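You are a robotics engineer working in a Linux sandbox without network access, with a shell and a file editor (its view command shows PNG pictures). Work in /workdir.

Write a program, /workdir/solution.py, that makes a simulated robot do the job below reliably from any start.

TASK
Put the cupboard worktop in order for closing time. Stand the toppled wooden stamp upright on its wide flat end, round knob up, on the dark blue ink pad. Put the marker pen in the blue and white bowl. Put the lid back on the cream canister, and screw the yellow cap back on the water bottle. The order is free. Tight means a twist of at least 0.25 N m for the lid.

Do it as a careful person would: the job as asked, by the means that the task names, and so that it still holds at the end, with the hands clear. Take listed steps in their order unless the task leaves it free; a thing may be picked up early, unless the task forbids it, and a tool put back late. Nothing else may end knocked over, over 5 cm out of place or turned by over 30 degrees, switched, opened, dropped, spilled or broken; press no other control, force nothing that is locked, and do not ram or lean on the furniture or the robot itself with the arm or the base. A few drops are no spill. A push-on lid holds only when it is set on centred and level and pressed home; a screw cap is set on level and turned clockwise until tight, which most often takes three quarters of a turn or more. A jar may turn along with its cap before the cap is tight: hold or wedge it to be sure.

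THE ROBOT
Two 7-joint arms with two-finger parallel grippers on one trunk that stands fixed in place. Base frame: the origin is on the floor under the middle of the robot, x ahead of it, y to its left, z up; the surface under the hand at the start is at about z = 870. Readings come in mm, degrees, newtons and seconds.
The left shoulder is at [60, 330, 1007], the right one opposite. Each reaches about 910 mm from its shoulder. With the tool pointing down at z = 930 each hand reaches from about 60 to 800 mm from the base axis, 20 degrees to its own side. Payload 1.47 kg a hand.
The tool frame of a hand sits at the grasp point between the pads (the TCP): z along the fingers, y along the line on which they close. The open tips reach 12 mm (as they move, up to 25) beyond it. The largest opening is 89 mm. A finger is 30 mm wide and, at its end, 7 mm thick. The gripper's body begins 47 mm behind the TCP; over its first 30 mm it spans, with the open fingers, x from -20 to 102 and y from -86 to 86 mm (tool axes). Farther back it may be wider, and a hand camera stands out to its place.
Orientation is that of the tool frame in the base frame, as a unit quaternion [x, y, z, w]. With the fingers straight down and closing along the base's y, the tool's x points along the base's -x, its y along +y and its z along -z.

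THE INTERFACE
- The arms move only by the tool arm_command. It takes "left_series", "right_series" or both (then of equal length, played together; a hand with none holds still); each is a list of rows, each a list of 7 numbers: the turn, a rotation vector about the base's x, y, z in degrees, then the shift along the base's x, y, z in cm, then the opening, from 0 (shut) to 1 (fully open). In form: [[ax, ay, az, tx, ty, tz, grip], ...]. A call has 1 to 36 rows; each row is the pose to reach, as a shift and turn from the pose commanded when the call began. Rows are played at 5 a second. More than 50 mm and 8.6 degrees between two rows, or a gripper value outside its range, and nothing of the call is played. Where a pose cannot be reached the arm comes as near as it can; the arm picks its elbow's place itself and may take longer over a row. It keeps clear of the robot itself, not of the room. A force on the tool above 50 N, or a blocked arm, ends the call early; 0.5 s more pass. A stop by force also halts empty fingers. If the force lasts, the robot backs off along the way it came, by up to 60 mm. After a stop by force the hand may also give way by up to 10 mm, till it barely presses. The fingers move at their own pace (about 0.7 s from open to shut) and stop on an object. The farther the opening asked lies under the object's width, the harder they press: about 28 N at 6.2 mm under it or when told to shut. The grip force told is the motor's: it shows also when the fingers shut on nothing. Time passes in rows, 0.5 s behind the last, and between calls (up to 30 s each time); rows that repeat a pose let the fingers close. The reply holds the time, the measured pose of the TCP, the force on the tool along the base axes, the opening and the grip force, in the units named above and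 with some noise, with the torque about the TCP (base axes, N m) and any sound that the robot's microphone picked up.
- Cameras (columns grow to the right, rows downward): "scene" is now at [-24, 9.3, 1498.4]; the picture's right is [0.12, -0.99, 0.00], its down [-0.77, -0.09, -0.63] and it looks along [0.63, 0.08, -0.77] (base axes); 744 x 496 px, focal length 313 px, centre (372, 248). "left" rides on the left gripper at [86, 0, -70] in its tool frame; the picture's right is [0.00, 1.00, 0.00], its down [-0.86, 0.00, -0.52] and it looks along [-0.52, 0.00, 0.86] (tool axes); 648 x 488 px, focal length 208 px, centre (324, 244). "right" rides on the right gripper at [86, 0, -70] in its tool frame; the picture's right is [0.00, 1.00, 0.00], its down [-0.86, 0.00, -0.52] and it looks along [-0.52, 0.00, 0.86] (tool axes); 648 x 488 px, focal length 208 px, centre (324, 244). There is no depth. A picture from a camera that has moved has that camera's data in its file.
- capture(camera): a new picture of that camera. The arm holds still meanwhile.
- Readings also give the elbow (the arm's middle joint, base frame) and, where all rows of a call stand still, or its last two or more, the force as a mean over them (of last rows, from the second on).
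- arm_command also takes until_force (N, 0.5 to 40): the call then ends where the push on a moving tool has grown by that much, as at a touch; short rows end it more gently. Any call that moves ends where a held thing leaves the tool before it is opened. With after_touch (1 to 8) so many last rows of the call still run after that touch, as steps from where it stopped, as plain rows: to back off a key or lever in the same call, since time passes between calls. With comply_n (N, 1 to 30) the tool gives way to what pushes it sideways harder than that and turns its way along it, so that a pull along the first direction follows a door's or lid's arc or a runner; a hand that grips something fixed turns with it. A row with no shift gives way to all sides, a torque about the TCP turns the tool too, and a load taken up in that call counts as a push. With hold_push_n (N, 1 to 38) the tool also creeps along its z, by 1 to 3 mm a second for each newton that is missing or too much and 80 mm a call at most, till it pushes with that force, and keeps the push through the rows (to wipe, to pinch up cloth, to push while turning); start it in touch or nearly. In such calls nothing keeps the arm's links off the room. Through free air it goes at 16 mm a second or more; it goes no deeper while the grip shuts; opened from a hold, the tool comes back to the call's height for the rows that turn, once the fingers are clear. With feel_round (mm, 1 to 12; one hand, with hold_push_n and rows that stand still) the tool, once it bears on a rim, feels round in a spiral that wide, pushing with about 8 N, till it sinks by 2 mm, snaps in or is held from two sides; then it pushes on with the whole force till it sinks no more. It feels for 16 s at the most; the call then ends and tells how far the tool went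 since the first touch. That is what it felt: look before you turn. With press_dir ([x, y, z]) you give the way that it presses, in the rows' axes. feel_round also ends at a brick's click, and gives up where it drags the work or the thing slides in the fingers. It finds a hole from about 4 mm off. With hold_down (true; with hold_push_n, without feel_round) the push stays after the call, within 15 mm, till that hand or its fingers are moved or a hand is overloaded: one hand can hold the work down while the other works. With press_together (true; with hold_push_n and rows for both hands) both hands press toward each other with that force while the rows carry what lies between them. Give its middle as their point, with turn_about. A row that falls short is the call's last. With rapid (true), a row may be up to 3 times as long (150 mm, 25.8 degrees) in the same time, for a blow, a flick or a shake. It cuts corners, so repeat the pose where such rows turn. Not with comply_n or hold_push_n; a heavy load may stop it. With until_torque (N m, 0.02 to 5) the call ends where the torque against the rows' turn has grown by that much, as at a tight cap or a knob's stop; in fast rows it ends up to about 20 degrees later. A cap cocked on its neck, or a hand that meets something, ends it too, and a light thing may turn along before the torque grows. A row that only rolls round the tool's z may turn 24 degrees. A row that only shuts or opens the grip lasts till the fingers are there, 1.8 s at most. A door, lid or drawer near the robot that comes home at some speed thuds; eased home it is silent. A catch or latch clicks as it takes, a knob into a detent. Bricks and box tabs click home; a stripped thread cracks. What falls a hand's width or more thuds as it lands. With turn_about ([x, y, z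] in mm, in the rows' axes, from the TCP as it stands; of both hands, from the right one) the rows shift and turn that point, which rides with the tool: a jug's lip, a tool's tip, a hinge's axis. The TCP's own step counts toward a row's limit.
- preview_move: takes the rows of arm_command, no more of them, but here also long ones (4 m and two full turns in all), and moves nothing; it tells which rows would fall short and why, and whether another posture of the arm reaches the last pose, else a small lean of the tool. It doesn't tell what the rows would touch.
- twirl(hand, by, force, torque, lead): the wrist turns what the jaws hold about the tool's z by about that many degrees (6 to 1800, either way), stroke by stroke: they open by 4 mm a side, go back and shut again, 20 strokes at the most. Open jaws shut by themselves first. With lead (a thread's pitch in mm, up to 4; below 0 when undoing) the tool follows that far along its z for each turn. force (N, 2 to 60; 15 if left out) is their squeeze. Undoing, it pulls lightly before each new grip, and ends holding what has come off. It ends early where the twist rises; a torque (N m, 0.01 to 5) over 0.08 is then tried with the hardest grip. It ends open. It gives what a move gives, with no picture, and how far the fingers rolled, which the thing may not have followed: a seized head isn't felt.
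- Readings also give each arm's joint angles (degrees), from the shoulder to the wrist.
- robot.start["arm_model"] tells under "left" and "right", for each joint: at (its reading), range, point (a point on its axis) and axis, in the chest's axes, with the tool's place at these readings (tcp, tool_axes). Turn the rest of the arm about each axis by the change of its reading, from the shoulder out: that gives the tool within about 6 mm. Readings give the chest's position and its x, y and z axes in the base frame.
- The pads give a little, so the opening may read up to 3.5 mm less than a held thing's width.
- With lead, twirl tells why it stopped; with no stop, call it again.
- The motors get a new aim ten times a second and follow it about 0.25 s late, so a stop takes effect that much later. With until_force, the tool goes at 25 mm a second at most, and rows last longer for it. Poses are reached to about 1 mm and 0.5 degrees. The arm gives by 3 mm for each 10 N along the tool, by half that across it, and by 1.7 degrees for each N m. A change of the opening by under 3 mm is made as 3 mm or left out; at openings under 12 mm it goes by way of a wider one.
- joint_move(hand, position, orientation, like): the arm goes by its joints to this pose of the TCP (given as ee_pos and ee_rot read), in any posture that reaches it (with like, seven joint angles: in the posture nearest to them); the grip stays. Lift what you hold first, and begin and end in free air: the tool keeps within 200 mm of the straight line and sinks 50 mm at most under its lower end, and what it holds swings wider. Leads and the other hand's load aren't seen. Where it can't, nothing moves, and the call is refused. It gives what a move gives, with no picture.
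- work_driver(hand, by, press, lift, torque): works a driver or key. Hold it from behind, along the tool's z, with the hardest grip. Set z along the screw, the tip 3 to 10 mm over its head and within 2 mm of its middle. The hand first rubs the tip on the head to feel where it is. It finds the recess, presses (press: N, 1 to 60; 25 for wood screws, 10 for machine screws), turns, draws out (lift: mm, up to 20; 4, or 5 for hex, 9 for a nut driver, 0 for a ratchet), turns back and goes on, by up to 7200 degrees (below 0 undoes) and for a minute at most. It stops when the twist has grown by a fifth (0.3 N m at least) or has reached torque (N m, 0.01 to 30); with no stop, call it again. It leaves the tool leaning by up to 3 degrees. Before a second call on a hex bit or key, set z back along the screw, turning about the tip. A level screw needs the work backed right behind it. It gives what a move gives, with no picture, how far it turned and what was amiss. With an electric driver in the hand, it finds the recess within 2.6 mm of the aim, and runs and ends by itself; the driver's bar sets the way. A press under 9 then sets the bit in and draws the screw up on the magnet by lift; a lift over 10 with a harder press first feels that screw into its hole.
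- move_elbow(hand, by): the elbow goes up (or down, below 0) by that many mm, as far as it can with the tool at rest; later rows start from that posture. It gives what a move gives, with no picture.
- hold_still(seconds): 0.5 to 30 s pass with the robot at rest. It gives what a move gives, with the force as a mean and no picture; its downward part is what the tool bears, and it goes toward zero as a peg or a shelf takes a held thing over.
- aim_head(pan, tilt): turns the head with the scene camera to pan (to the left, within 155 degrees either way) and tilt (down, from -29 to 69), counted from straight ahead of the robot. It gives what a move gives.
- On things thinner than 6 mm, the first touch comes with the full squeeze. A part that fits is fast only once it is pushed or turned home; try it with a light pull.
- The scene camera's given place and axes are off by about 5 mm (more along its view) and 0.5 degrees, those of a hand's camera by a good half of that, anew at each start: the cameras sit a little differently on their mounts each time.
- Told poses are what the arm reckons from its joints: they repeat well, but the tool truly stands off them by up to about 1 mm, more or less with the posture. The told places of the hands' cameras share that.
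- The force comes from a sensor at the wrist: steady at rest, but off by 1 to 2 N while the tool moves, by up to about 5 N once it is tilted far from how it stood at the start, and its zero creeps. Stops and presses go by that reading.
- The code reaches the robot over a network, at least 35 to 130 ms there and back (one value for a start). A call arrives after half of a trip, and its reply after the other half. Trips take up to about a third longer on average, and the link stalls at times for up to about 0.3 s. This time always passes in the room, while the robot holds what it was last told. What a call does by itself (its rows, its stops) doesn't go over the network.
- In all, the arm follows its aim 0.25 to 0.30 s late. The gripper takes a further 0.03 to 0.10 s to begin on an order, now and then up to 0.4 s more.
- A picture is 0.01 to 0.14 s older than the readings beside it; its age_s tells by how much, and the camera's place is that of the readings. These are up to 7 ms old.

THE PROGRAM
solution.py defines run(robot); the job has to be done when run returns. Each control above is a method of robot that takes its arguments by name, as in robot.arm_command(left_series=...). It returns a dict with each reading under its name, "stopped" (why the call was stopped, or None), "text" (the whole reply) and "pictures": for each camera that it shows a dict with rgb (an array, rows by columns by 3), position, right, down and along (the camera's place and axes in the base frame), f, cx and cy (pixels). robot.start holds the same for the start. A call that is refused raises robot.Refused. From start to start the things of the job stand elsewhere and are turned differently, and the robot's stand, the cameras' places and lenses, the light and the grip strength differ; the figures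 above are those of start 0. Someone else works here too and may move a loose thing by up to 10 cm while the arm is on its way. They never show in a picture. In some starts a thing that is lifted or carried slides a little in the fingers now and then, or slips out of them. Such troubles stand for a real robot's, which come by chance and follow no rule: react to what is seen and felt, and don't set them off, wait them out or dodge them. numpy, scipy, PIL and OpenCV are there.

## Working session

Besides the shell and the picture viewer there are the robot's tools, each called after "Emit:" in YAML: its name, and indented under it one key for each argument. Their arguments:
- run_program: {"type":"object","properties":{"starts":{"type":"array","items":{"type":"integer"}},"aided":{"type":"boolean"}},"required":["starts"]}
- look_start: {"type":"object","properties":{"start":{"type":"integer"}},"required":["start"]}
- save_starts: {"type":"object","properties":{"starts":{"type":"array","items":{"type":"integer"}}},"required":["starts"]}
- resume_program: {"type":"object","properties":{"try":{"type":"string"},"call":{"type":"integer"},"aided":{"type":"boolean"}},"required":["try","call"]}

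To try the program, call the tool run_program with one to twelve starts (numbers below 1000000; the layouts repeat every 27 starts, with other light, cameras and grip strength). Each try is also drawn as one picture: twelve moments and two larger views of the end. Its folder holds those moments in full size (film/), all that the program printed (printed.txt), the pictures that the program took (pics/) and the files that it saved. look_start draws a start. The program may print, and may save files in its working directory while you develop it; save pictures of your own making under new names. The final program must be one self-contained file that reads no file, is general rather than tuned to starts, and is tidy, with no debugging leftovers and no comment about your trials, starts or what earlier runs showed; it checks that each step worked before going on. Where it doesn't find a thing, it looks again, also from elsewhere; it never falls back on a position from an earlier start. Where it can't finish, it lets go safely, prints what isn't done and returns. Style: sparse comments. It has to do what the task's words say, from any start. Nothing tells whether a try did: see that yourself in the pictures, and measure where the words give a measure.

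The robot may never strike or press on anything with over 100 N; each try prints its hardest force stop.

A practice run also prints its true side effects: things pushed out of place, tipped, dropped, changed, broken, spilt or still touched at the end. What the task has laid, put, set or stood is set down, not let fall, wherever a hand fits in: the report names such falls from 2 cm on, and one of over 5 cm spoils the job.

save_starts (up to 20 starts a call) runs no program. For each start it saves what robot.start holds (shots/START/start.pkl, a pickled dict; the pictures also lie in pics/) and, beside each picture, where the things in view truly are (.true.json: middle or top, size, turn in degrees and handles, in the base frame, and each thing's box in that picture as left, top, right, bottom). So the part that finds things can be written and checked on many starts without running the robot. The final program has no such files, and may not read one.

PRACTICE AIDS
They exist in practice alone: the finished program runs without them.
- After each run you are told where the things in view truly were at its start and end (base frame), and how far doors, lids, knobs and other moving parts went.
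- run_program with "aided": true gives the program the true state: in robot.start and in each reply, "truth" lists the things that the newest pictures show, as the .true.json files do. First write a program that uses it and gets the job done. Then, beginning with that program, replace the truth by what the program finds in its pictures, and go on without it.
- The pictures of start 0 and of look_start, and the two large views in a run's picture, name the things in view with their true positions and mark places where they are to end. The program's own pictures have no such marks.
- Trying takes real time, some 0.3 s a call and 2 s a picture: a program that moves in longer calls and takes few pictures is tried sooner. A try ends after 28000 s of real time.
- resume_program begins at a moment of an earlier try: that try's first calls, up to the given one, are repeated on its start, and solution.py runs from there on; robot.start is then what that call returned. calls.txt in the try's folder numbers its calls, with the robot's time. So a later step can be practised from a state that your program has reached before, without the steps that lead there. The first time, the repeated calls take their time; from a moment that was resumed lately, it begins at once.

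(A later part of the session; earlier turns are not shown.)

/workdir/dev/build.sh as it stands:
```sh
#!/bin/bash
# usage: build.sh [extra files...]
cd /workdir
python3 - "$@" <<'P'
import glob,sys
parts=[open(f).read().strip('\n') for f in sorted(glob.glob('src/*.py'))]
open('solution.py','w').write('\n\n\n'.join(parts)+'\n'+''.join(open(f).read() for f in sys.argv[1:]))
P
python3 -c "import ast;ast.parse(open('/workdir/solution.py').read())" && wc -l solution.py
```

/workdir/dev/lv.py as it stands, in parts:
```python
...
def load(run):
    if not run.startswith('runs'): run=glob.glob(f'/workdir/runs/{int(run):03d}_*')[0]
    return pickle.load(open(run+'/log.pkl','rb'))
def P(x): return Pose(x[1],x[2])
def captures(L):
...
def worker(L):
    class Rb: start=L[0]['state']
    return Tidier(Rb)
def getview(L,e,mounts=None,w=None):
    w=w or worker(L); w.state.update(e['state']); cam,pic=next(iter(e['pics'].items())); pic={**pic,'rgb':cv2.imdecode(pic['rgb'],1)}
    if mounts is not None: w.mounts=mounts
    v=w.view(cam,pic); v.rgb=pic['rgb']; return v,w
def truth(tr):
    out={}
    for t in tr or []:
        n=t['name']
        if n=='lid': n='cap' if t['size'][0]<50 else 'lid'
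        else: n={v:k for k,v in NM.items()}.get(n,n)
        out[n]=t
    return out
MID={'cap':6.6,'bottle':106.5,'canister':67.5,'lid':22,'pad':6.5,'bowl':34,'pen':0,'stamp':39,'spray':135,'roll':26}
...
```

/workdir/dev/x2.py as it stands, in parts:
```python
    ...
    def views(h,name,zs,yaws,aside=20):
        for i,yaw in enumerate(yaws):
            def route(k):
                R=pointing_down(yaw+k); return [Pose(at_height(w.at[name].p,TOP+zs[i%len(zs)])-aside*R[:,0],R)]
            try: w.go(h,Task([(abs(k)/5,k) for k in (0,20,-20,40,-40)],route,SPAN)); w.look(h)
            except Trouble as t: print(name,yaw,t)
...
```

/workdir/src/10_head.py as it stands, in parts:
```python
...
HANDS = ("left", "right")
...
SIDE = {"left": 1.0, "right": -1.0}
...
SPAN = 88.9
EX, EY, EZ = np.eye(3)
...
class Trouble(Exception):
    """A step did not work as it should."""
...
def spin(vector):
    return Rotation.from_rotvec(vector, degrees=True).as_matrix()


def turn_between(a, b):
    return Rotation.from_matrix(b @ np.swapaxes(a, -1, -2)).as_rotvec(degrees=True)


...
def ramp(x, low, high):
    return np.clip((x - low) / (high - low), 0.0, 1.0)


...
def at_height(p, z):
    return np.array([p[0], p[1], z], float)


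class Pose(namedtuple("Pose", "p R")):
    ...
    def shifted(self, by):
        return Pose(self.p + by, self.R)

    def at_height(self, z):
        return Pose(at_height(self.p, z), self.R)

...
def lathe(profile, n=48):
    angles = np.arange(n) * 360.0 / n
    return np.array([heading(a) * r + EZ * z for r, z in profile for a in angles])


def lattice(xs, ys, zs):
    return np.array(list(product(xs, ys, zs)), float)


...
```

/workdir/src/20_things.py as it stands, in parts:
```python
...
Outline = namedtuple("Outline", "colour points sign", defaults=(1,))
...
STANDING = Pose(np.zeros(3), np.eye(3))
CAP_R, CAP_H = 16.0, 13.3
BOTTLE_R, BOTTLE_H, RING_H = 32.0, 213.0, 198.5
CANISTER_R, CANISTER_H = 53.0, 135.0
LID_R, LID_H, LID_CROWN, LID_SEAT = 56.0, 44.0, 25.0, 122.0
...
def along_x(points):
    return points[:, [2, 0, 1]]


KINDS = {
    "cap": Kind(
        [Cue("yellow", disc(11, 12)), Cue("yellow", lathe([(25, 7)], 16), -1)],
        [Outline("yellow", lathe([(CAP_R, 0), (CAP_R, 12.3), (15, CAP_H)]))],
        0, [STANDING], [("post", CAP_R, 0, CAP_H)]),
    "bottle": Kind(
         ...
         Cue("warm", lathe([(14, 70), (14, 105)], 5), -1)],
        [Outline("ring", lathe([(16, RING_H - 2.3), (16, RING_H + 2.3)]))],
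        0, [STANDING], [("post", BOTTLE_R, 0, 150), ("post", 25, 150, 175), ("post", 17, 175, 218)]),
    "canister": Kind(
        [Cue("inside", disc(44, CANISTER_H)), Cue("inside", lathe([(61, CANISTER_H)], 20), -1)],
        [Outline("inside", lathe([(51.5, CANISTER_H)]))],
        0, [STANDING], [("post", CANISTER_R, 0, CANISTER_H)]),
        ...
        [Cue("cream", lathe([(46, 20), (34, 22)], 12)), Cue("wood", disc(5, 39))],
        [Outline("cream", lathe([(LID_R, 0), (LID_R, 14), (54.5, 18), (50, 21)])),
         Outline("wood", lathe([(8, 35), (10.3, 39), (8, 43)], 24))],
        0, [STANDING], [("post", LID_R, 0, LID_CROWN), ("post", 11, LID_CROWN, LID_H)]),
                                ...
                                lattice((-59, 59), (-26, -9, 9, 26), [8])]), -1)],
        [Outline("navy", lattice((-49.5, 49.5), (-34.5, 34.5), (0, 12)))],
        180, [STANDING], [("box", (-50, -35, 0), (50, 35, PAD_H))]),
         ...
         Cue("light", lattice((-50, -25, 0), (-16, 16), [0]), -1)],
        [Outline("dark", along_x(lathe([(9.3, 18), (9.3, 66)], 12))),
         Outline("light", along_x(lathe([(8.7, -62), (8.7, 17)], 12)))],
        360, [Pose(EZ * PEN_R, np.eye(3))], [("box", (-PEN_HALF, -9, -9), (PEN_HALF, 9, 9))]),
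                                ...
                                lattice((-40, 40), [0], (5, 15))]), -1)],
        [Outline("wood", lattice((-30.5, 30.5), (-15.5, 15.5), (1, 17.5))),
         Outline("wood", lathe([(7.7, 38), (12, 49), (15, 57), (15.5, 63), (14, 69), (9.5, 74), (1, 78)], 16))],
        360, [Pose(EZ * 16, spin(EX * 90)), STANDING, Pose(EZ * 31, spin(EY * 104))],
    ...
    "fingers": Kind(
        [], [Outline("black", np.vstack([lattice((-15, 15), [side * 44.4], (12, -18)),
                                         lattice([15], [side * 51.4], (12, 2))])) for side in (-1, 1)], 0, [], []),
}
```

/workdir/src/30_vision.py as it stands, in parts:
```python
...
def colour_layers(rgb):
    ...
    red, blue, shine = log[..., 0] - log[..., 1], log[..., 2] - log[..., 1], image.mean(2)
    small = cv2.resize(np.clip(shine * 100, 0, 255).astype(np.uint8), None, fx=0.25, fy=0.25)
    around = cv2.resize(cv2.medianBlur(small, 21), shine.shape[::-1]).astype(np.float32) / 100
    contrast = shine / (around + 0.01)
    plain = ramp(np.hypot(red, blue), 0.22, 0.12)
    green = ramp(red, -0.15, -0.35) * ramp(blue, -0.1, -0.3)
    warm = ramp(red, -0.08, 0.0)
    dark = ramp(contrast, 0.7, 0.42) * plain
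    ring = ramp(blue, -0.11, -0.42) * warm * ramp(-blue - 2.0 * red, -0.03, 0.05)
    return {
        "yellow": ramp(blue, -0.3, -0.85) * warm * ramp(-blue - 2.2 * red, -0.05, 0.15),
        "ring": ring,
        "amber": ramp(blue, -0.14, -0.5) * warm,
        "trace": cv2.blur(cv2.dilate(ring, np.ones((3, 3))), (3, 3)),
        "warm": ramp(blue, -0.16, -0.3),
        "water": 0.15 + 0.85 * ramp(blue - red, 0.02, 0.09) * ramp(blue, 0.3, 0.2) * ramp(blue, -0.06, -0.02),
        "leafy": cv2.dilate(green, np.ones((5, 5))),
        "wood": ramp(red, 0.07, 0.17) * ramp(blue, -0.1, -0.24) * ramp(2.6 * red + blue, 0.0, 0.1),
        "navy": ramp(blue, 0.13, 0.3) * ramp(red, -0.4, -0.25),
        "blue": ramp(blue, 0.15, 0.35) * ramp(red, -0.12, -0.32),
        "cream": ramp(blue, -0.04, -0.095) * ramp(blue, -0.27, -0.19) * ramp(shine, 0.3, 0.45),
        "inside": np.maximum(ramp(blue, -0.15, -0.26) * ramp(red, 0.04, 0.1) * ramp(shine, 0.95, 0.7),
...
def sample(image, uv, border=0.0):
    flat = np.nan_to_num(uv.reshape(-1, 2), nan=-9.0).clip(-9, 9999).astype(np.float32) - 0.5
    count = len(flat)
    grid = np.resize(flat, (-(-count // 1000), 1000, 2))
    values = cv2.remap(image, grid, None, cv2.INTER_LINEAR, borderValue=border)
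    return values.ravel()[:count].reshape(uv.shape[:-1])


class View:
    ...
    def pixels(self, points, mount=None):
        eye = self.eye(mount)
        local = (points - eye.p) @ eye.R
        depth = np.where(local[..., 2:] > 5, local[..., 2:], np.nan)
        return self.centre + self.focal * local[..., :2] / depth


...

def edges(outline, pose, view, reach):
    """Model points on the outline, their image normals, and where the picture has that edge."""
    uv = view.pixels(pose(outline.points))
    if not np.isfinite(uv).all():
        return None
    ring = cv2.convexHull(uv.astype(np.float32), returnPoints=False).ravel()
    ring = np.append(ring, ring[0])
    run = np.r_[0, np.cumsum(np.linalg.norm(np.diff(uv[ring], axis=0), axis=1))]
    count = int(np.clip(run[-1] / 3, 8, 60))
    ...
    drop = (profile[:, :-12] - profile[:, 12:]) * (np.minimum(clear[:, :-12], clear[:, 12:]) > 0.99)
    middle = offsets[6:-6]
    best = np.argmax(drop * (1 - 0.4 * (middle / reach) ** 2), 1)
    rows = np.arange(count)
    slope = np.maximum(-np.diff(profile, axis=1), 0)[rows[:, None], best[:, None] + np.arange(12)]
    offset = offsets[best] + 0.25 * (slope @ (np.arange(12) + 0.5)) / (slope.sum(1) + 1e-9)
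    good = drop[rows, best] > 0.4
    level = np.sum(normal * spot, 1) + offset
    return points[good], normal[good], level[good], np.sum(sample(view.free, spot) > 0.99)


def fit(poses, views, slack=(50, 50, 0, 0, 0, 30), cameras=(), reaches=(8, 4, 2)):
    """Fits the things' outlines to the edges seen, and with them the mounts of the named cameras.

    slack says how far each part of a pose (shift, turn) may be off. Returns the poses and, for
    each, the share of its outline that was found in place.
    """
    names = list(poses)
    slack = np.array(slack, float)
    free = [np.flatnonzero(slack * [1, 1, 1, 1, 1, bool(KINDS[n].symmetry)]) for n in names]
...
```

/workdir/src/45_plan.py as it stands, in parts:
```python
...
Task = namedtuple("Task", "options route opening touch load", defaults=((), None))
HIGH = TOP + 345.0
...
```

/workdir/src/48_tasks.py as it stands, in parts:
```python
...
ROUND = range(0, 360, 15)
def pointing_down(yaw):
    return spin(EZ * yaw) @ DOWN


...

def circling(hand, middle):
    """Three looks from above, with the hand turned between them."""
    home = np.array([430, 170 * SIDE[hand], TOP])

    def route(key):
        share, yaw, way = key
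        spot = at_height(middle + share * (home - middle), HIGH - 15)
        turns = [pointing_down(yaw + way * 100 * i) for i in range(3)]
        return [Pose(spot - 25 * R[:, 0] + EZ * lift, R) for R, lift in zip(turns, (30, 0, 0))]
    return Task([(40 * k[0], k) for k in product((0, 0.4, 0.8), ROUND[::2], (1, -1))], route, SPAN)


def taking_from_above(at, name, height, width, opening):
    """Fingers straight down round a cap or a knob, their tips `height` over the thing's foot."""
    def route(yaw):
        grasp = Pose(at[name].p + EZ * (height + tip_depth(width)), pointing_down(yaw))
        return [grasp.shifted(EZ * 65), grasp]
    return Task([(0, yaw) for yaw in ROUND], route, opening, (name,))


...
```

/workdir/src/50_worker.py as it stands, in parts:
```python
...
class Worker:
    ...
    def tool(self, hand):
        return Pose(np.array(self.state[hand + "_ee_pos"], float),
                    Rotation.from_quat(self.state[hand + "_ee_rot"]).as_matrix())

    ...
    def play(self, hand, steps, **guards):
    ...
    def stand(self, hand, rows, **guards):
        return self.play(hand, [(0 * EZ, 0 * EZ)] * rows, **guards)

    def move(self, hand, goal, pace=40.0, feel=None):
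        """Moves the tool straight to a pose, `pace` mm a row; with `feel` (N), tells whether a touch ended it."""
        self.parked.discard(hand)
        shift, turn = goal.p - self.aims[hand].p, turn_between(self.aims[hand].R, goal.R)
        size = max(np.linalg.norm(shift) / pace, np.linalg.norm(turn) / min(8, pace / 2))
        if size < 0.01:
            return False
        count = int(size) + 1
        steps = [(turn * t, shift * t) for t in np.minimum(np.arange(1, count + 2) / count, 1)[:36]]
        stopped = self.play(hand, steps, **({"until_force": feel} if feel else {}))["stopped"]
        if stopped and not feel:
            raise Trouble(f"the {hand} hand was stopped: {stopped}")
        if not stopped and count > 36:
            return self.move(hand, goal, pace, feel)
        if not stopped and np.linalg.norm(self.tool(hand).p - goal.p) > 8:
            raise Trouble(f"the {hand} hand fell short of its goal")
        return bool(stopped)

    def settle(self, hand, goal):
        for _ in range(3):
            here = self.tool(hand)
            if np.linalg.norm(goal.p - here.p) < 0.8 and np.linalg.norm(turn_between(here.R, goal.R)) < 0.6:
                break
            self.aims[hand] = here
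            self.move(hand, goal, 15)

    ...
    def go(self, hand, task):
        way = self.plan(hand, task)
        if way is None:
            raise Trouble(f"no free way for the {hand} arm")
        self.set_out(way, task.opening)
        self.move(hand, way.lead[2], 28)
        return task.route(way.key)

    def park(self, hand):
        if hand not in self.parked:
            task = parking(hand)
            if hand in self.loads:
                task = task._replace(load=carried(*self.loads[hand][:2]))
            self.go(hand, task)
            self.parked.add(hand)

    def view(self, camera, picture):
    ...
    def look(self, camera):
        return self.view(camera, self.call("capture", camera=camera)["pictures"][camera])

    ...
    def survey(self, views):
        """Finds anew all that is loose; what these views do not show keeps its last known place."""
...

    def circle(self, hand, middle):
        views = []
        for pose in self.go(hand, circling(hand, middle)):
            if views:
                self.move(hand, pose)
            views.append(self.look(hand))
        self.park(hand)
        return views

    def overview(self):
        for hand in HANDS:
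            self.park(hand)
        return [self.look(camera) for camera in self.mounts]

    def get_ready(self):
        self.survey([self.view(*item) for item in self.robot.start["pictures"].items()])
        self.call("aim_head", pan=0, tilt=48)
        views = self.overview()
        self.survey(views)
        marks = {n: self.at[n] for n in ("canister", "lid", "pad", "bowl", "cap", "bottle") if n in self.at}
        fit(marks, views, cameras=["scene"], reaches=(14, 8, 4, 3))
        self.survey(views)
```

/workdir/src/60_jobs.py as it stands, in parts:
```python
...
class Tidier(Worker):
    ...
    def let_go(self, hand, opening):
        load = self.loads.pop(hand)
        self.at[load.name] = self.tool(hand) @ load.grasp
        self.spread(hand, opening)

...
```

View /tmp/m.png

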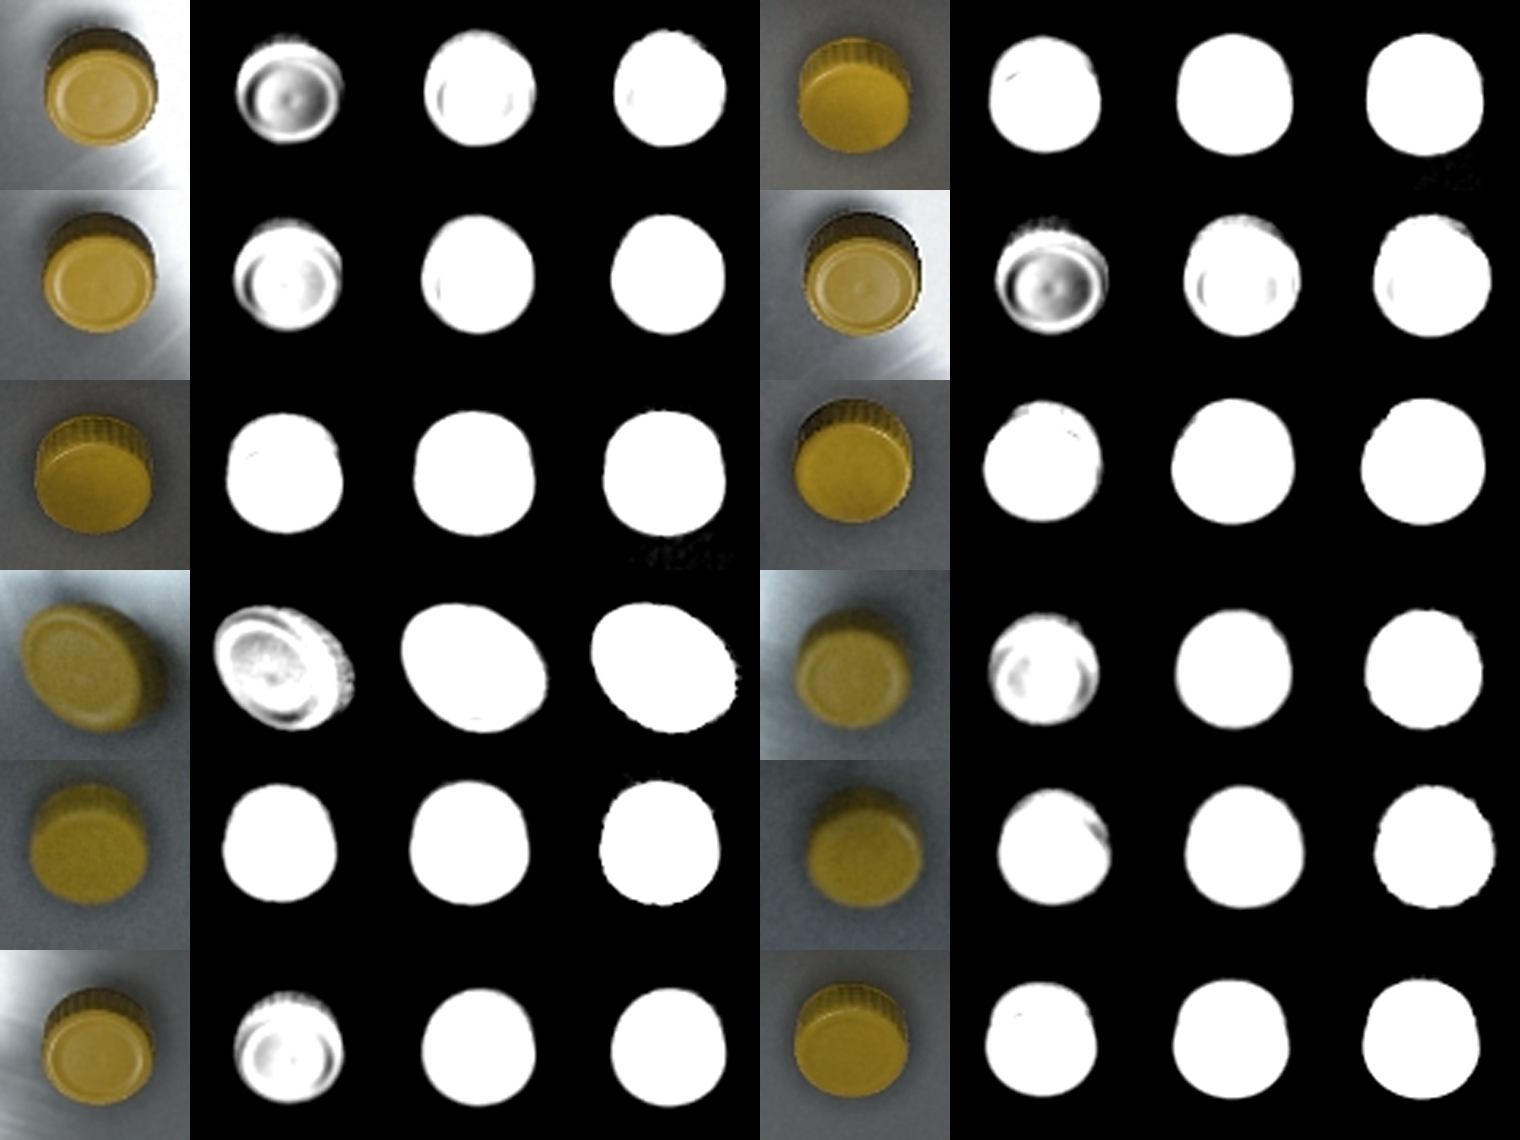

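```bash
cd /workdir && python3 - <<'E'
s=open('/workdir/src/30_vision.py').read()
s=s.replace('''        "yellow": ramp(blue, -0.3, -0.85) * warm * ramp(-blue - 2.2 * red, -0.05, 0.15),
        "ring": ring,
        "amber": ramp(blue, -0.14, -0.5) * warm,
        "trace": cv2.blur(cv2.dilate(ring, np.ones((3, 3))), (3, 3)),''','''        "yellow": yellow,
        "trace": cv2.blur(cv2.dilate(yellow, np.ones((3, 3))), (3, 3)),''').replace("    ring = ramp(blue, -0.11","    yellow = ramp(blue, -0.11")
open('/workdir/src/30_vision.py','w').write(s)
s=open('/workdir/src/20_things.py').read()
s=s.replace('Outline("ring"','Outline("yellow"')
open('/workdir/src/20_things.py','w').write(s)
E
cat > dev/ba.py <<'E'
from lv import *
import inspect, scipy.sparse as sp
np.set_printoptions(precision=2)
src=open('/workdir/src/30_vision.py').read(); src=src[src.index('def edges('):src.index('def fit(')]
exec(src.replace('def edges(','def edges2(').replace('return points[good], normal[good], level[good], np.sum(sample(view.free, spot) > 0.99)','return ring[side][good], ring[side+1][good], part[good], normal[good], level[good]'))
S=dict(fx0=-15,fx1=15,fy0=44.4,fy1=51.4,ftip=12, cr0=15.7,cr1=15.3,cr2=14.5,ch=13, rr=15.2,rz0=196.4,rz1=200.8, kr=50.8,kz=135,
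 lr0=55.5,lz0=0,lr1=55.5,lz1=14,lr2=54,lr3=49.5,lz3=21,nr=10,nz=39, px=49.5,py=34.5,pz0=0,pz1=12,
 sx=30,sy=15,sz0=1,sz1=17.5,s0=7.7,s1=12,s2=15,s3=15.5,s4=14,s5=9.5,s6=78, er=9.3,ex0=18,ex1=66,wr=8.7,wx0=-62,wx1=17)
def shapes(s):
    g=lambda *k:[s[x] for x in k]
    return {
    'fingers':[Outline("black",np.vstack([lattice(g('fx0','fx1'),[d*s['fy0']],(s['ftip'],-18)),lattice([s['fx1']],[d*s['fy1']],(s['ftip'],2))])) for d in (-1,1)],
    'cap':[Outline('yellow',lathe([(s['cr0'],0),(s['cr1'],s['ch']-1),(s['cr2'],s['ch'])]))],
    'bottle':[Outline('yellow',lathe([g('rr','rz0'),g('rr','rz1')]))],
    'canister':[Outline('inside',lathe([g('kr','kz')]))],
    'lid':[Outline('cream',lathe([g('lr0','lz0'),g('lr1','lz1'),(s['lr2'],18),g('lr3','lz3')])),Outline('wood',lathe([(s['nr']*.78,s['nz']-4),g('nr','nz'),(s['nr']*.78,s['nz']+4)],24))],
    'pad':[Outline('navy',lattice((-s['px'],s['px']),(-s['py'],s['py']),g('pz0','pz1')))],
    'stamp':[Outline('wood',lattice((-s['sx'],s['sx']),(-s['sy'],s['sy']),g('sz0','sz1'))),Outline('wood',lathe([(s['s0'],38),(s['s1'],49),(s['s2'],57),(s['s3'],63),(s['s4'],69),(s['s5'],74),(1,s['s6'])],16))],
    'pen':[Outline('dark',along_x(lathe([g('er','ex0'),g('er','ex1')],12))),Outline('light',along_x(lathe([g('wr','wx0'),g('wr','wx1')],12)))]}
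runs=sys.argv[1:]; views=[]; poses={}; mounts={}
for run in runs:
    L=load(run); w=worker(L); w.calibrated=set(HANDS); T={}
    for e in L:
        if e['kind']=='call': T.update(truth(e['reply'].get('truth')))
    caps=captures(L); last=caps[-1][2]
    for n in shapes(S):
        if n in last['at']:
            p=P(last['at'][n]); poses[run,n]=p.shifted((np.array(T[n]['centre'])-p(EZ*MID[n]))*[1,1,0])
    for n,e,nxt in caps:
        cam=next(iter(e['pics']))
        if cam=='scene': continue
        v,_=getview(L,e,last['mounts'],w); mounts[run,cam]=last['mounts'][cam]; v.tool=w.tool(cam); v.run=run
        v.layers={k:v.layers[k] for k in('black','yellow','inside','cream','wood','navy','dark','light')}; v.rgb=None
        views.append(v)
keys=list(S); x=np.r_[[S[k] for k in keys]].astype(float); prior=list(x); sig=[1.5]*len(x); IX={}
def add(k,v,s):
    global x; IX[k]=slice(len(x),len(x)+len(v)); x=np.r_[x,v]; prior.extend([0]*len(v)); sig.extend(s)
for k,m in mounts.items(): add(('m',k),m,[2.5,2.5,3,.3,.3,.3]); add(('o',k),[0,0,0],[.7]*3)
for k in poses: add(('p',k),np.zeros(6),[.35,.35,.02,.02,.02,.01 if not KINDS[k[1]].symmetry else 5] if k[1]!='stamp' else [.35,.35,.5,1,1,5])
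prior,sig=np.array(prior,float),np.array(sig)
def pose_of(x,v,n):
    if n=='fingers': return v.tool
    c=x[IX['p',(v.run,n)]]; p=poses[v.run,n]; return Pose(p.p+c[:3]+x[IX['o',(v.run,v.camera)]],spin(c[3:])@p.R)
def res(x,data):
    sh=shapes(dict(zip(keys,x))); out=[]
    for v,n,j,(a,b,t,nm,lev) in data:
        pts=sh[n][j].points; out.append(np.sum(nm*v.pixels(pose_of(x,v,n)(pts[a]*(1-t)+pts[b]*t),x[IX['m',(v.run,v.camera)]]),1)-lev)
    return out
for reach in (4,2.5,1.5,1.5):
    sh=shapes(dict(zip(keys,x))); data=[]
    for v in views:
        v.mount=x[IX['m',(v.run,v.camera)]].copy()
        for n in sh:
            if n!='fingers' and ((v.run,n) not in poses or np.linalg.norm(poses[v.run,n](sh[n][0].points.mean(0))-v.told.p)>300): continue
            vv=v
            if n=='fingers': vv=copy(v); vv.free=np.ones_like(v.free)
            for j,o in enumerate(sh[n]):
                d=edges2(o,pose_of(x,v,n),vv,reach)
                if d is not None and len(d[0])>8: data.append((v,n,j,d))
    for it in range(3):
        r0=np.concatenate(res(x,data)); wt=np.concatenate([np.full(len(d[3][0]),.15 if d[1]=='fingers' else .5) for d in data])/np.sqrt(1+(r0/.6)**2)
        J=np.zeros((len(r0),len(x))); ends=np.r_[0,np.cumsum([len(d[3][0]) for d in data])]
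        owner={i:k for k,s in IX.items() for i in range(s.start,s.stop)}
        for i in range(len(x)):
            k=owner.get(i); sel=[m for m,d in enumerate(data) if k is None or (k[0]=='p' and k[1]==(d[0].run,d[1])) or (k[0]!='p' and k[1]==(d[0].run,d[0].camera))]
            y=x.copy(); y[i]+=1e-3
            for m,r in zip(sel,res(y,[data[m] for m in sel])): J[ends[m]:ends[m+1],i]=(r-r0[ends[m]:ends[m+1]])/1e-3
        A=np.vstack([J*wt[:,None],np.diag(1/sig)]); x=x-np.linalg.lstsq(A,np.r_[r0*wt,(x-prior)/sig],rcond=None)[0]
    R=res(x,data); print(reach,{n:round(float(np.median(np.abs(np.concatenate([r for r,d in zip(R,data) if d[1]==n])))),2) for n in sh})
sd=np.sqrt(np.diag(np.linalg.inv(A.T@A)))
print(' '.join(f'{k}={v:.2f}({s:.2f})' for k,v,s in zip(keys,x,sd)))
for k in mounts: print(k,x[IX['m',k]],'was',mounts[k],'off',x[IX['o',k]])
for k in poses:
    if k[1]=='stamp': print(k,x[IX['p',k]])
E
time python3 dev/ba.py runs/008_start0 runs/008_start8 runs/008_start21
```

```text
4 {'fingers': 0.33, 'cap': 0.49, 'bottle': 0.44, 'canister': 0.33, 'lid': 0.54, 'pad': 0.36, 'stamp': 0.65, 'pen': 0.65}
2.5 {'fingers': 0.3, 'cap': 0.47, 'bottle': 0.4, 'canister': 0.34, 'lid': 0.54, 'pad': 0.33, 'stamp': 0.57, 'pen': 0.6}
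1.5 {'fingers': 0.28, 'cap': 0.46, 'bottle': 0.4, 'canister': 0.34, 'lid': 0.53, 'pad': 0.33, 'stamp': 0.54, 'pen': 0.56}
1.5 {'fingers': 0.28, 'cap': 0.46, 'bottle': 0.39, 'canister': 0.34, 'lid': 0.53, 'pad': 0.33, 'stamp': 0.55, 'pen': 0.56}
fx0=-15.44(0.79) fx1=14.00(0.54) fy0=44.95(0.35) fy1=52.71(0.38) ftip=11.78(0.60) cr0=15.51(0.12) cr1=15.54(0.15) cr2=14.93(0.36) ch=12.65(0.48) rr=15.68(0.09) rz0=197.34(0.22) rz1=201.53(0.22) kr=51.29(0.11) kz=133.82(0.33) lr0=54.85(0.18) lz0=-0.76(0.70) lr1=55.04(0.18) lz1=14.46(0.71) lr2=53.33(0.18) lr3=49.27(1.41) lz3=20.60(1.20) nr=11.09(0.10) nz=38.62(0.25) px=49.10(0.18) py=34.00(0.16) pz0=1.46(0.45) pz1=9.74(0.36) sx=29.34(0.28) sy=13.49(0.49) sz0=3.68(0.27) sz1=16.41(0.27) s0=7.57(0.28) s1=12.00(1.50) s2=14.73(0.25) s3=14.98(0.30) s4=13.30(0.32) s5=7.36(0.54) s6=76.30(0.66) er=9.00(0.07) ex0=18.89(0.30) ex1=65.60(0.32) wr=8.15(0.06) wx0=-59.00(0.33) wx1=18.05(0.28)
('runs/008_start0', 'left') [ 1.08 -3.64  5.03 -0.05  0.12 -0.12] was [ 1.32 -3.52  6.25  0.14  0.07 -0.05] off [-0.12  0.08 -0.3 ]
('runs/008_start0', 'right') [ 1.05  1.    0.19  0.01 -0.13  0.17] was [ 0.36  0.75  1.63 -0.04  0.03  0.02] off [0.01 0.09 0.26]
('runs/008_start8', 'left') [ 0.4   0.28 -2.03  0.07 -0.12 -0.27] was [ 0.31  0.21 -0.31 -0.04 -0.05 -0.17] off [0.47 0.16 0.45]
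('runs/008_start8', 'right') [-0.89 -1.06  2.83  0.02  0.15  0.1 ] was [-0.52 -0.88  4.25  0.08 -0.02  0.08] off [-0.39  0.3  -0.24]
('runs/008_start21', 'left') [ 1.61  1.33  0.49 -0.06  0.07 -0.06] was [ 1.62  1.32  2.14 -0.01  0.07 -0.02] off [-0.55 -0.15 -0.04]
('runs/008_start21', 'right') [ 0.46  1.82 -2.13  0.18  0.09  0.07] was [ 0.29  1.24 -0.32 -0.03  0.05  0.06] off [-0.25 -0.12 -0.48]
('runs/008_start0', 'stamp') [ 0.1   0.22 -0.03 -0.13  0.71  0.59]
('runs/008_start8', 'stamp') [-0.13 -0.15 -0.1  -0.06  0.05 -1.27]
('runs/008_start21', 'stamp') [ 0.34  0.02 -0.11 -0.33  0.09  0.48]
real	0m26.999s
user	0m27.944s
sys	0m1.165s
```

```bash
cd /workdir && python3 - <<'E'
s=open('src/20_things.py').read()
def rep(a,b):
    global s
    assert a in s,a
    s=s.replace(a,b)
rep("CAP_R, CAP_H = 16.0, 13.3","CAP_R, CAP_H = 15.6, 12.8")
rep("213.0, 198.5","213.0, 199.4")
rep("lathe([(CAP_R, 0), (CAP_R, 12.3), (15, CAP_H)])","lathe([(CAP_R, 0), (CAP_R, 11.6), (14.8, CAP_H)])")
rep("lathe([(16, RING_H - 2.3), (16, RING_H + 2.3)])","lathe([(15.7, RING_H - 2.1), (15.7, RING_H + 2.1)])")
rep("lathe([(51.5, CANISTER_H)])","lathe([(51.3, CANISTER_H - 1.2)])")
rep("lathe([(LID_R, 0), (LID_R, 14), (54.5, 18), (50, 21)])","lathe([(54.9, -0.5), (55, 14.5), (53.3, 18), (49.3, 20.6)])")
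rep("lathe([(8, 35), (10.3, 39), (8, 43)], 24)","lathe([(8.6, 34.6), (11.1, 38.6), (8.6, 42.6)], 24)")
rep("lattice((-49.5, 49.5), (-34.5, 34.5), (0, 12))","lattice((-49.1, 49.1), (-34, 34), (1.5, 10))")
rep("[(9.3, 18), (9.3, 66)]","[(9, 19), (9, 65.6)]")
rep("[(8.7, -62), (8.7, 17)]","[(8.2, -59), (8.2, 18)]")
rep("lattice((-30.5, 30.5), (-15.5, 15.5), (1, 17.5))","lattice((-29.4, 29.4), (-13.6, 13.6), (3.7, 16.4))")
rep("[(7.7, 38), (12, 49), (15, 57), (15.5, 63), (14, 69), (9.5, 74), (1, 78)]","[(7.6, 38), (14.7, 57), (15, 63), (13.3, 69), (7.5, 74), (1, 76.3)]")
rep('''lattice((-15, 15), [side * 44.4], (12, -18)),
                                         lattice([15], [side * 51.4], (12, 2))''','''lattice((-15.4, 14), [side * 44.95], (11.8, -18)),
                                         lattice([14], [side * 52.7], (11.8, 2))''')
open('src/20_things.py','w').write(s)

s=open('src/48_tasks.py').read()
a=s.index("def circling("); b=s.index("def taking_from_above(")
s=s[:a]+'''def looking_down(spot):
    def route(key):
        yaw, height = key
        R = pointing_down(yaw)
        return [Pose(at_height(spot, HIGH + height) - 30 * R[:, 0], R)]
    return Task([(k[1] / 10, k) for k in product(ROUND[::2], (10, 60))], route, SPAN)


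'''+s[b:]
open('src/48_tasks.py','w').write(s)

s=open('src/50_worker.py').read()
a=s.index("    def circle("); b=s.index("    def overview(")
s=s[:a]+'''    def look_down(self, spots):
        """Pictures from over each spot and over its mirror image."""
        views = []
        for hand in HANDS:
            for x, y in spots:
                self.go(hand, looking_down((x, y * SIDE[hand])))
                views.append(self.look(hand))
            self.park(hand)
        return views

'''+s[b:]
rep('''        self.survey(views)
        marks =''','''        self.survey(views)
        views += self.look_down([(450, 150)])
        self.survey(views)
        marks =''')
open('src/50_worker.py','w').write(s)
E
python3 dev/fg.py; OMP_NUM_THREADS=1 python3 dev/vt.py cap,bottle,pen,stamp; dev/build.sh dev/log.py
```

```text
{} mean [-0.47 -0.1   1.68  0.02 -0.01 -0.  ] sd [2.28 1.63 2.99 0.07 0.07 0.1 ] q [0.52 0.54 0.6  0.62]
14 pen err 240 13 [521.1 254.5 879. ] [538.0, 15.0, 879.0] 0.48 [[21.6  8.  24.5]]
25 bottle err 23 0 [613.5  79.2 870. ] [591.0, 75.0, 976.0] 0.41 [[43.4  nan  2.3]]
35 stamp err 13 -1 [458.3 286.  886. ] [423.0, 264.0, 886.0] 0.65 [[92.1 41.7  7. ]]
39 bottle err 13 0 [622.2 266.4 870. ] [635.0, 263.0, 976.0] 0.31 [[13.2  1.4  4.9]]
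39 stamp err 13 70 [392.9 315.4 901. ] [419.0, 315.0, 886.0] 0.63 [[26.9 21.5 22.2]]
cap       t 0.13 err,yaw,score,q: min [ 0.2  0.  83.2 42.6] med [ 3.   0.  97.8 68.7] max [  9.    0.  100.   97.7]
bottle    t 0.19 err,yaw,score,q: min [ 1.5  0.  31.   3. ] med [ 4.   0.  68.  35.6] max [22.9  0.  81.5 62.3]
pen       t 0.26 err,yaw,score,q: min [ 0.5  0.  46.4 33. ] med [ 3.4  0.7 87.5 60.9] max [240.1  12.7  97.2  88.6]
stamp     t 0.39 err,yaw,score,q: min [ 0.3  0.  56.6 25.2] med [ 2.7  1.  78.3 41.1] max [12.8 69.6 85.9 58.3]
1384 solution.py
```

Emit:
run_program:
  starts: [0]
  aided: true

```text
start 0: the program ran to its end; ended at 168 s after 88 calls; force stops 0; side effects: none; picture: runs/009_start0/film.png
truly, at the start (base frame, mm): rubber stamp middle [319.0, 265.0, 886.0], turned 100.0 degrees; ink pad middle [305.0, 153.0, 876.0], turned -38.0 degrees; water bottle middle [404.0, 1.0, 976.0], turned 59.0 degrees; canister middle [277.0, -162.0, 937.0], turned -107.0 degrees; marker pen middle [448.0, -368.0, 879.0], turned 174.0 degrees; cereal bowl middle [704.0, -239.0, 904.0], turned -23.0 degrees; spray bottle trigger middle [588.0, 157.0, 1095.0], turned to -0.0 degrees (shut 0.0, open 20.0); spray bottle middle [588.0, 121.0, 1005.0], turned -90.0 degrees; roll of bin bags middle [444.0, 280.0, 896.0], turned 90.0 degrees; lid middle [268.0, -50.0, 876.0], turned 90.0 degrees; lid middle [488.0, -250.0, 892.0], turned 90.0 degrees; sev crumb middle [296.0, 294.0, 872.0], turned 157.0 degrees; sev crumb middle [264.0, 294.0, 872.0], turned 168.0 degrees; sev crumb middle [293.0, 320.0, 872.0], turned 149.0 degrees; sev crumb middle [269.0, 318.0, 872.0], turned 180.0 degrees; sev crumb middle [298.0, 342.0, 872.0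], turned -117.0 degrees
truly, at the end (base frame, mm): rubber stamp middle [319.0, 265.0, 886.0], turned 100.0 degrees; ink pad middle [305.0, 153.0, 876.0], turned -38.0 degrees; water bottle middle [403.0, 1.0, 976.0], turned 55.0 degrees; canister middle [279.0, -160.0, 937.0], turned -107.0 degrees; marker pen middle [448.0, -368.0, 879.0], turned 174.0 degrees; cereal bowl middle [704.0, -239.0, 904.0], turned -23.0 degrees; lid middle [279.0, -160.0, 1013.0], turned 180.0 degrees; lid middle [403.0, 1.0, 1080.0], turned 180.0 degrees; spray bottle trigger middle [588.0, 157.0, 1095.0], turned to -0.0 degrees (shut 0.0, open 20.0); roll of bin bags middle [444.0, 280.0, 896.0], turned 90.0 degrees; microfibre cloth middle [399.0, 571.0, 873.0], its own corners [[573.0, 411.0, 873.0], [558.0, 734.0, 873.0], [235.0, 725.0, 874.0], [250.0, 402.0, 873.0]], 100% lying open; spray bottle middle [588.0, 121.0, 1005.0], turned -90.0 degrees
truly, parts that move: spray bottle trigger turns from 0 (shut) to 20 (open) degrees: -0 at the start, -0 to -0 on the way, -0 at the end; right store cupboard door turns from 0 (shut) to 108 (open) degrees: 0 at the start, 0 to 0 on the way, 0 at the end
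Traceback (most recent call last):
  File "solution.py", line 1380, in run
    _real_run(robot)
    ~~~~~~~~~^^^^^^^
  File "solution.py", line 1338, in run
    job()
    ~~~^^
  File "solution.py", line 1359, in outer
    return inner(self, *a, **k)
  File "solution.py", line 1308, in lid_canister
    self.move(hand, self.tool(hand).shifted(EZ * 60), 15)
    ~~~~~~~~~^^^^^^^^^^^^^^^^^^^^^^^^^^^^^^^^^^^^^^^^^^^^
  File "solution.py", line 979, in move
    raise Trouble(f"the {hand} hand fell short of its goal")
<run_path>.Trouble: the right hand fell short of its goal
```

```bash
cd /workdir && python3 dev/lv.py 9 t 15 | cut -c1-230
```

```text
 15 t  28.1 arm_com r [414.7, -139.1, 1270.2] F[0.1, 0.1, -0.1] op88.7   
 16 t  29.4 arm_com r [424.3, -135.6, 1225.1] F[0.1, 0.0, 0.1] op88.7   
 17 t   0.0 capture right  {'taken': ''}
   > park right
 18 t  30.7 arm_com r [414.3, -139.5, 1269.9] F[0.0, 0.0, 0.0] op88.7   
 19 t  33.0 arm_com r [419.7, -420.8, 1269.8] F[1.3, 0.7, 0.2] op88.7   
       canister [ 276.5 -161.5  937.5] err [-0.5  0.5  0.5]
       bowl [ 704.3 -239.5  904. ] err [ 0.3 -0.5  0. ]
       lid [ 487.3 -249.1  892. ] err [-0.7  0.9  0. ]
       pad [304.5 155.5 876.5] err [-0.5  2.5  0.5]
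       roll [438. 284. 896.] err [-6.  4.  0.]
       spray [ 575.   118.5 1005. ] err [-13.   -2.5   0. ]
       cap [267.2 -48.6 876.6] err [-0.8  1.4  0.6]
       bottle [404.1   2.8 976.5] err [0.1 1.8 0.5]
       stamp [317.4 267.  886. ] err [-1.6  2.   0. ]
       pen [ 447.6 -368.2  879. ] err [-0.4 -0.2  0. ]
       {'scene': [-2.22, 0.88, 1.75, 0.05, -0.2, 0.13], 'left': [1.33, -3.43, 4.89, 0.11, 0.06, -0.04], 'right': [0.45, 0.92, -0.01, -0.07, 0.03, 0.08]}
   > cap_bottle
   > choose_capping
   > approach left bottle
 20 t  48.5 [cpu 12] joint_m l [389.2, 86.7, 1214.5] F[0.2, 0.1, 0.2] op88.7   
 21 t  49.3 arm_com l [389.2, 86.9, 1215.0] F[0.3, 0.1, 0.1] op88.7   
 22 t   0.0 capture left  {'taken': ''}
 23 t   0.0 capture scene  {'taken': ''}
 24 t  52.3 arm_com l [389.0, 86.6, 982.1] F[0.0, -0.1, 0.4] op88.7   
 25 t   0.0 capture left  {'taken': ''}
      located bottle [403.1   1.4 976.5] err [-0.9  0.4  0.5]
   > close_on left bottle
 26 t  53.4 arm_com l [388.2, 84.8, 982.0] F[0.0, 0.1, 0.4] op88.7   
 27 t  54.9 arm_com l [397.7, 30.9, 981.9] F[0.0, 0.0, 0.1] op88.7   
 28 t  57.5 arm_com l [403.2, 1.4, 982.3] F[0.4, 0.4, 0.2] op88.7 until_force=4  
 29 t  59.4 arm_com l [403.5, 1.6, 982.5] F[-0.1, 0.2, 0.4] op59.2   
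 30 t   0.0 capture left  {'taken': ''}
      located bottle [403.2  -0.9 976.5] err [-0.8 -1.9  0.5]
   > take cap
   > approach right cap
 31 t  65.5 arm_com r [267.5, -48.6, 1270.0] F[0.3, -0.2, -0.1] op54.1   
 32 t   0.0 capture right  {'taken': ''}
 33 t   0.0 capture scene  {'taken': ''}
 34 t  69.1 arm_com r [266.5, -48.8, 962.5] F[0.0, 0.0, -0.2] op54.1   
 35 t   0.0 capture right  {'taken': ''}
      located cap [267.6 -49.5 876.6] err [-0.4  0.5  0.6]
   > close_on right cap
 36 t  70.2 arm_com r [267.8, -48.9, 962.6] F[-0.1, 0.0, -0.1] op54.1   
 37 t  71.6 arm_com r [267.9, -49.7, 927.2] F[-0.1, 0.0, 0.1] op54.1   
 38 t  73.9 arm_com r [267.7, -49.5, 896.7] F[0.1, 0.2, -0.1] op54.1 until_force=4  
 39 t  75.3 arm_com r [267.8, -49.5, 896.8] F[0.1, 0.1, 0.1] op31.3   
 40 t  76.9 arm_com r [267.7, -49.6, 932.0] F[0.0, 0.0, -0.2] op31.3   
 41 t   0.0 capture right  {'taken': ''}
      load [ 0.4 -0.2 26.6] [-127.2 -127.2    0.2] cap [267.5 -49.3 911.9] err [-0.5  0.7 -0.1] lean 0.0 0
   > approach right bottle
 42 t  79.7 arm_com r [267.4, -49.7, 1151.8] F[0.1, 0.1, -0.2] op31.3   
 43 t  81.5 arm_com r [404.1, -26.5, 1151.5] F[0.0, 0.0, 0.0] op31.3   
 44 t   0.0 capture right  {'taken': ''}
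 45 t   0.0 capture scene  {'taken': ''}
 46 t   0.0 capture right  {'taken': ''}
      load [ 0.2 -0.1 26.7] [-127.2 -127.2    0.2] cap [ 404.   -26.4 1131.4] err [0.  0.6 0.4] lean 0.0 0
 47 t   0.0 capture left  {'taken': ''}
      located bottle [403.1   0.1 976.5] err [-0.9 -0.9  0.5]
 48 t  83.5 arm_com r [403.3, 0.5, 1122.1] F[0.1, 0.0, 0.0] op31.3   
 49 t   0.0 capture left  {'taken': ''}
 50 t  86.7 arm_com r [403.4, 0.7, 1103.5] F[-0.1, 0.2, 0.4] op31.3 until_force=4 stopped in row 13 (right hand): the force on the tool changed by as much as was asked; the {'stopped in row 13 (right hand)': "the force on the tool
 51 t   0.0 capture left  {'taken': ''}
 52 t 112.3 twirl r [403.3, 0.2, 1100.2] F[0.0, -0.2, 0.1] op46.2 by=720 the twist at the wrist rose to the torque asked for {'fingers rolled': 252.0, 'strokes': 4}
 53 t 113.5 arm_com r [403.3, 0.2, 1100.2] F[0.1, -0.1, 0.2] op53.7   
 54 t 115.1 arm_com r [402.6, 0.4, 1134.8] F[0.0, 0.0, -0.1] op53.7   
 55 t   0.0 capture left  {'taken': ''}
   > park right
 56 t 116.9 arm_com r [351.6, -48.4, 1269.8] F[0.0, -0.2, 0.0] op53.7   
 57 t 121.8 arm_com r [419.2, -420.5, 1269.9] F[1.2, 0.9, 0.2] op88.4   
 58 t 123.2 arm_com l [403.4, 1.4, 982.5] F[0.4, 0.0, 0.3] op88.4   
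 59 t 125.2 arm_com l [388.3, 84.9, 983.1] F[0.3, 0.0, -0.1] op88.4   
   > park left
 60 t 127.4 arm_com l [388.4, 84.7, 1270.8] F[0.1, 0.0, -0.3] op88.4   
 61 t 132.7 arm_com l [420.8, 419.8, 1270.0] F[0.6, -0.3, 0.1] op88.4   
   > park right
 62 t   0.0 capture scene  {'taken': ''}
 63 t   0.0 capture left  {'taken': ''}
 64 t   0.0 capture right  {'taken': ''}
   > lid_canister
   > take lid
   > approach right lid
 65 t 136.1 arm_com r [457.1, -254.2, 1270.5] F[-0.1, -0.5, -0.2] op45.9   
 66 t   0.0 capture right  {'taken': ''}
 67 t   0.0 capture scene  {'taken': ''}
 68 t 139.4 arm_com r [486.5, -249.0, 988.0] F[0.0, -0.1, -0.2] op45.9   
 69 t   0.0 capture right  {'taken': ''}
      located lid [ 488.  -249.2  892. ] err [-0.   0.8  0. ]
   > close_on right lid
 70 t 140.5 arm_com r [487.5, -249.0, 988.0] F[0.1, 0.0, -0.2] op45.9   
 71 t 141.9 arm_com r [487.8, -249.1, 952.7] F[0.1, -0.1, 0.0] op45.9   
 72 t 144.2 arm_com r [486.9, -249.5, 923.0] F[0.1, -0.1, 0.0] op45.9 until_force=4  
 73 t 145.2 arm_com r [488.4, -248.9, 923.5] F[0.2, 0.1, 0.0] op45.9   
 74 t 146.6 arm_com r [488.3, -249.0, 923.4] F[0.0, -0.1, 0.2] op20.7   
 75 t 148.2 arm_com r [488.9, -249.2, 958.3] F[0.0, -0.1, -0.8] op20.7   
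 76 t   0.0 capture right  {'taken': ''}
      load [-0.  -0.3 53.7] [-155.3   90.2   -1. ] lid [ 489.3 -249.3  926.6] err [ 0.3  0.7 -0.4] lean 0.7 0
   > approach right canister
 77 t 150.7 arm_com r [489.3, -248.1, 1101.0] F[-0.1, -0.1, -0.6] op20.7   
 78 t 153.9 arm_com r [224.9, -191.2, 1100.5] F[0.2, -0.2, -0.3] op20.7   
 79 t   0.0 capture right  {'taken': ''}
 80 t   0.0 capture scene  {'taken': ''}
 81 t   0.0 capture right  {'taken': ''}
      load [ 0.4 -0.6 53.4] [-155.    90.    -0.4] lid [ 225.2 -190.6 1069.1] err [-0.8  0.4  0.1] lean 0.9 0
      located canister [ 277.  -161.3  937.5] err [0.  0.7 0.5]
 82 t 156.4 arm_com r [277.4, -162.0, 1070.0] F[-0.3, -0.1, -0.6] op20.7   
 83 t 160.2 arm_com r [277.3, -162.0, 1045.5] F[-0.5, -0.4, 0.7] op20.7 until_force=4 stopped in row 16 (right hand): the force on the tool changed by as much as was asked; the {'stopped in row 16 (right hand)': "the force on the 
 84 t   0.0 capture right  {'taken': ''}
 85 t 163.6 arm_com r [279.0, -160.6, 1043.0] F[-4.2, -5.4, 30.1] op20.7 hold_push_n=30  {'heard': 'snap'}
 86 t   0.0 capture right  {'taken': ''}
 87 t 165.7 arm_com r [278.9, -160.8, 1043.0] F[0.1, -0.2, 0.0] op46.2   
 88 t 167.5 arm_com r [277.7, -162.3, 1085.5] F[0.2, -0.2, -0.2] op46.2   
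      TROUBLE lid_canister the right hand fell short of its goal
```

```bash
cd /workdir && python3 - <<'E'
s=open('src/50_worker.py').read()
def rep(a,b):
    global s
    assert a in s,a
    s=s.replace(a,b)
a=s.index("    def move("); b=s.index("    def settle(")
s=s[:a]+'''    def move(self, hand, goal, pace=40.0, feel=None):
        """Moves the tool straight to a pose, `pace` mm a row; with `feel` (N), tells whether a touch ended it."""
        self.parked.discard(hand)
        for _ in range(3):
            shift, turn = goal.p - self.aims[hand].p, turn_between(self.aims[hand].R, goal.R)
            size = max(np.linalg.norm(shift) / pace, np.linalg.norm(turn) / min(8, pace / 2))
            if size < 0.01:
                return False
            count = int(size) + 1
            steps = [(turn * t, shift * t) for t in np.minimum(np.arange(1, count + 2) / count, 1)[:36]]
            stopped = self.play(hand, steps, **({"until_force": feel} if feel else {}))["stopped"]
            if stopped and not feel:
                raise Trouble(f"the {hand} hand was stopped: {stopped}")
            if stopped or (count <= 36 and np.linalg.norm(self.tool(hand).p - goal.p) <= 8):
                return bool(stopped)
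        raise Trouble(f"the {hand} hand fell short of its goal")

'''+s[b:]
open('src/50_worker.py','w').write(s)
s=open('src/60_jobs.py').read()
rep('''        self.look(hand)
        self.let_go(hand, 46)''','''        self.stand(hand, 8, hold_push_n=1)
        self.move(hand, self.tool(hand).shifted(EZ * 8), 1, feel=3)
        self.look(hand)
        self.let_go(hand, 46)''')
open('src/60_jobs.py','w').write(s)
E
dev/build.sh dev/log.py
```

```text
1385 solution.py
```

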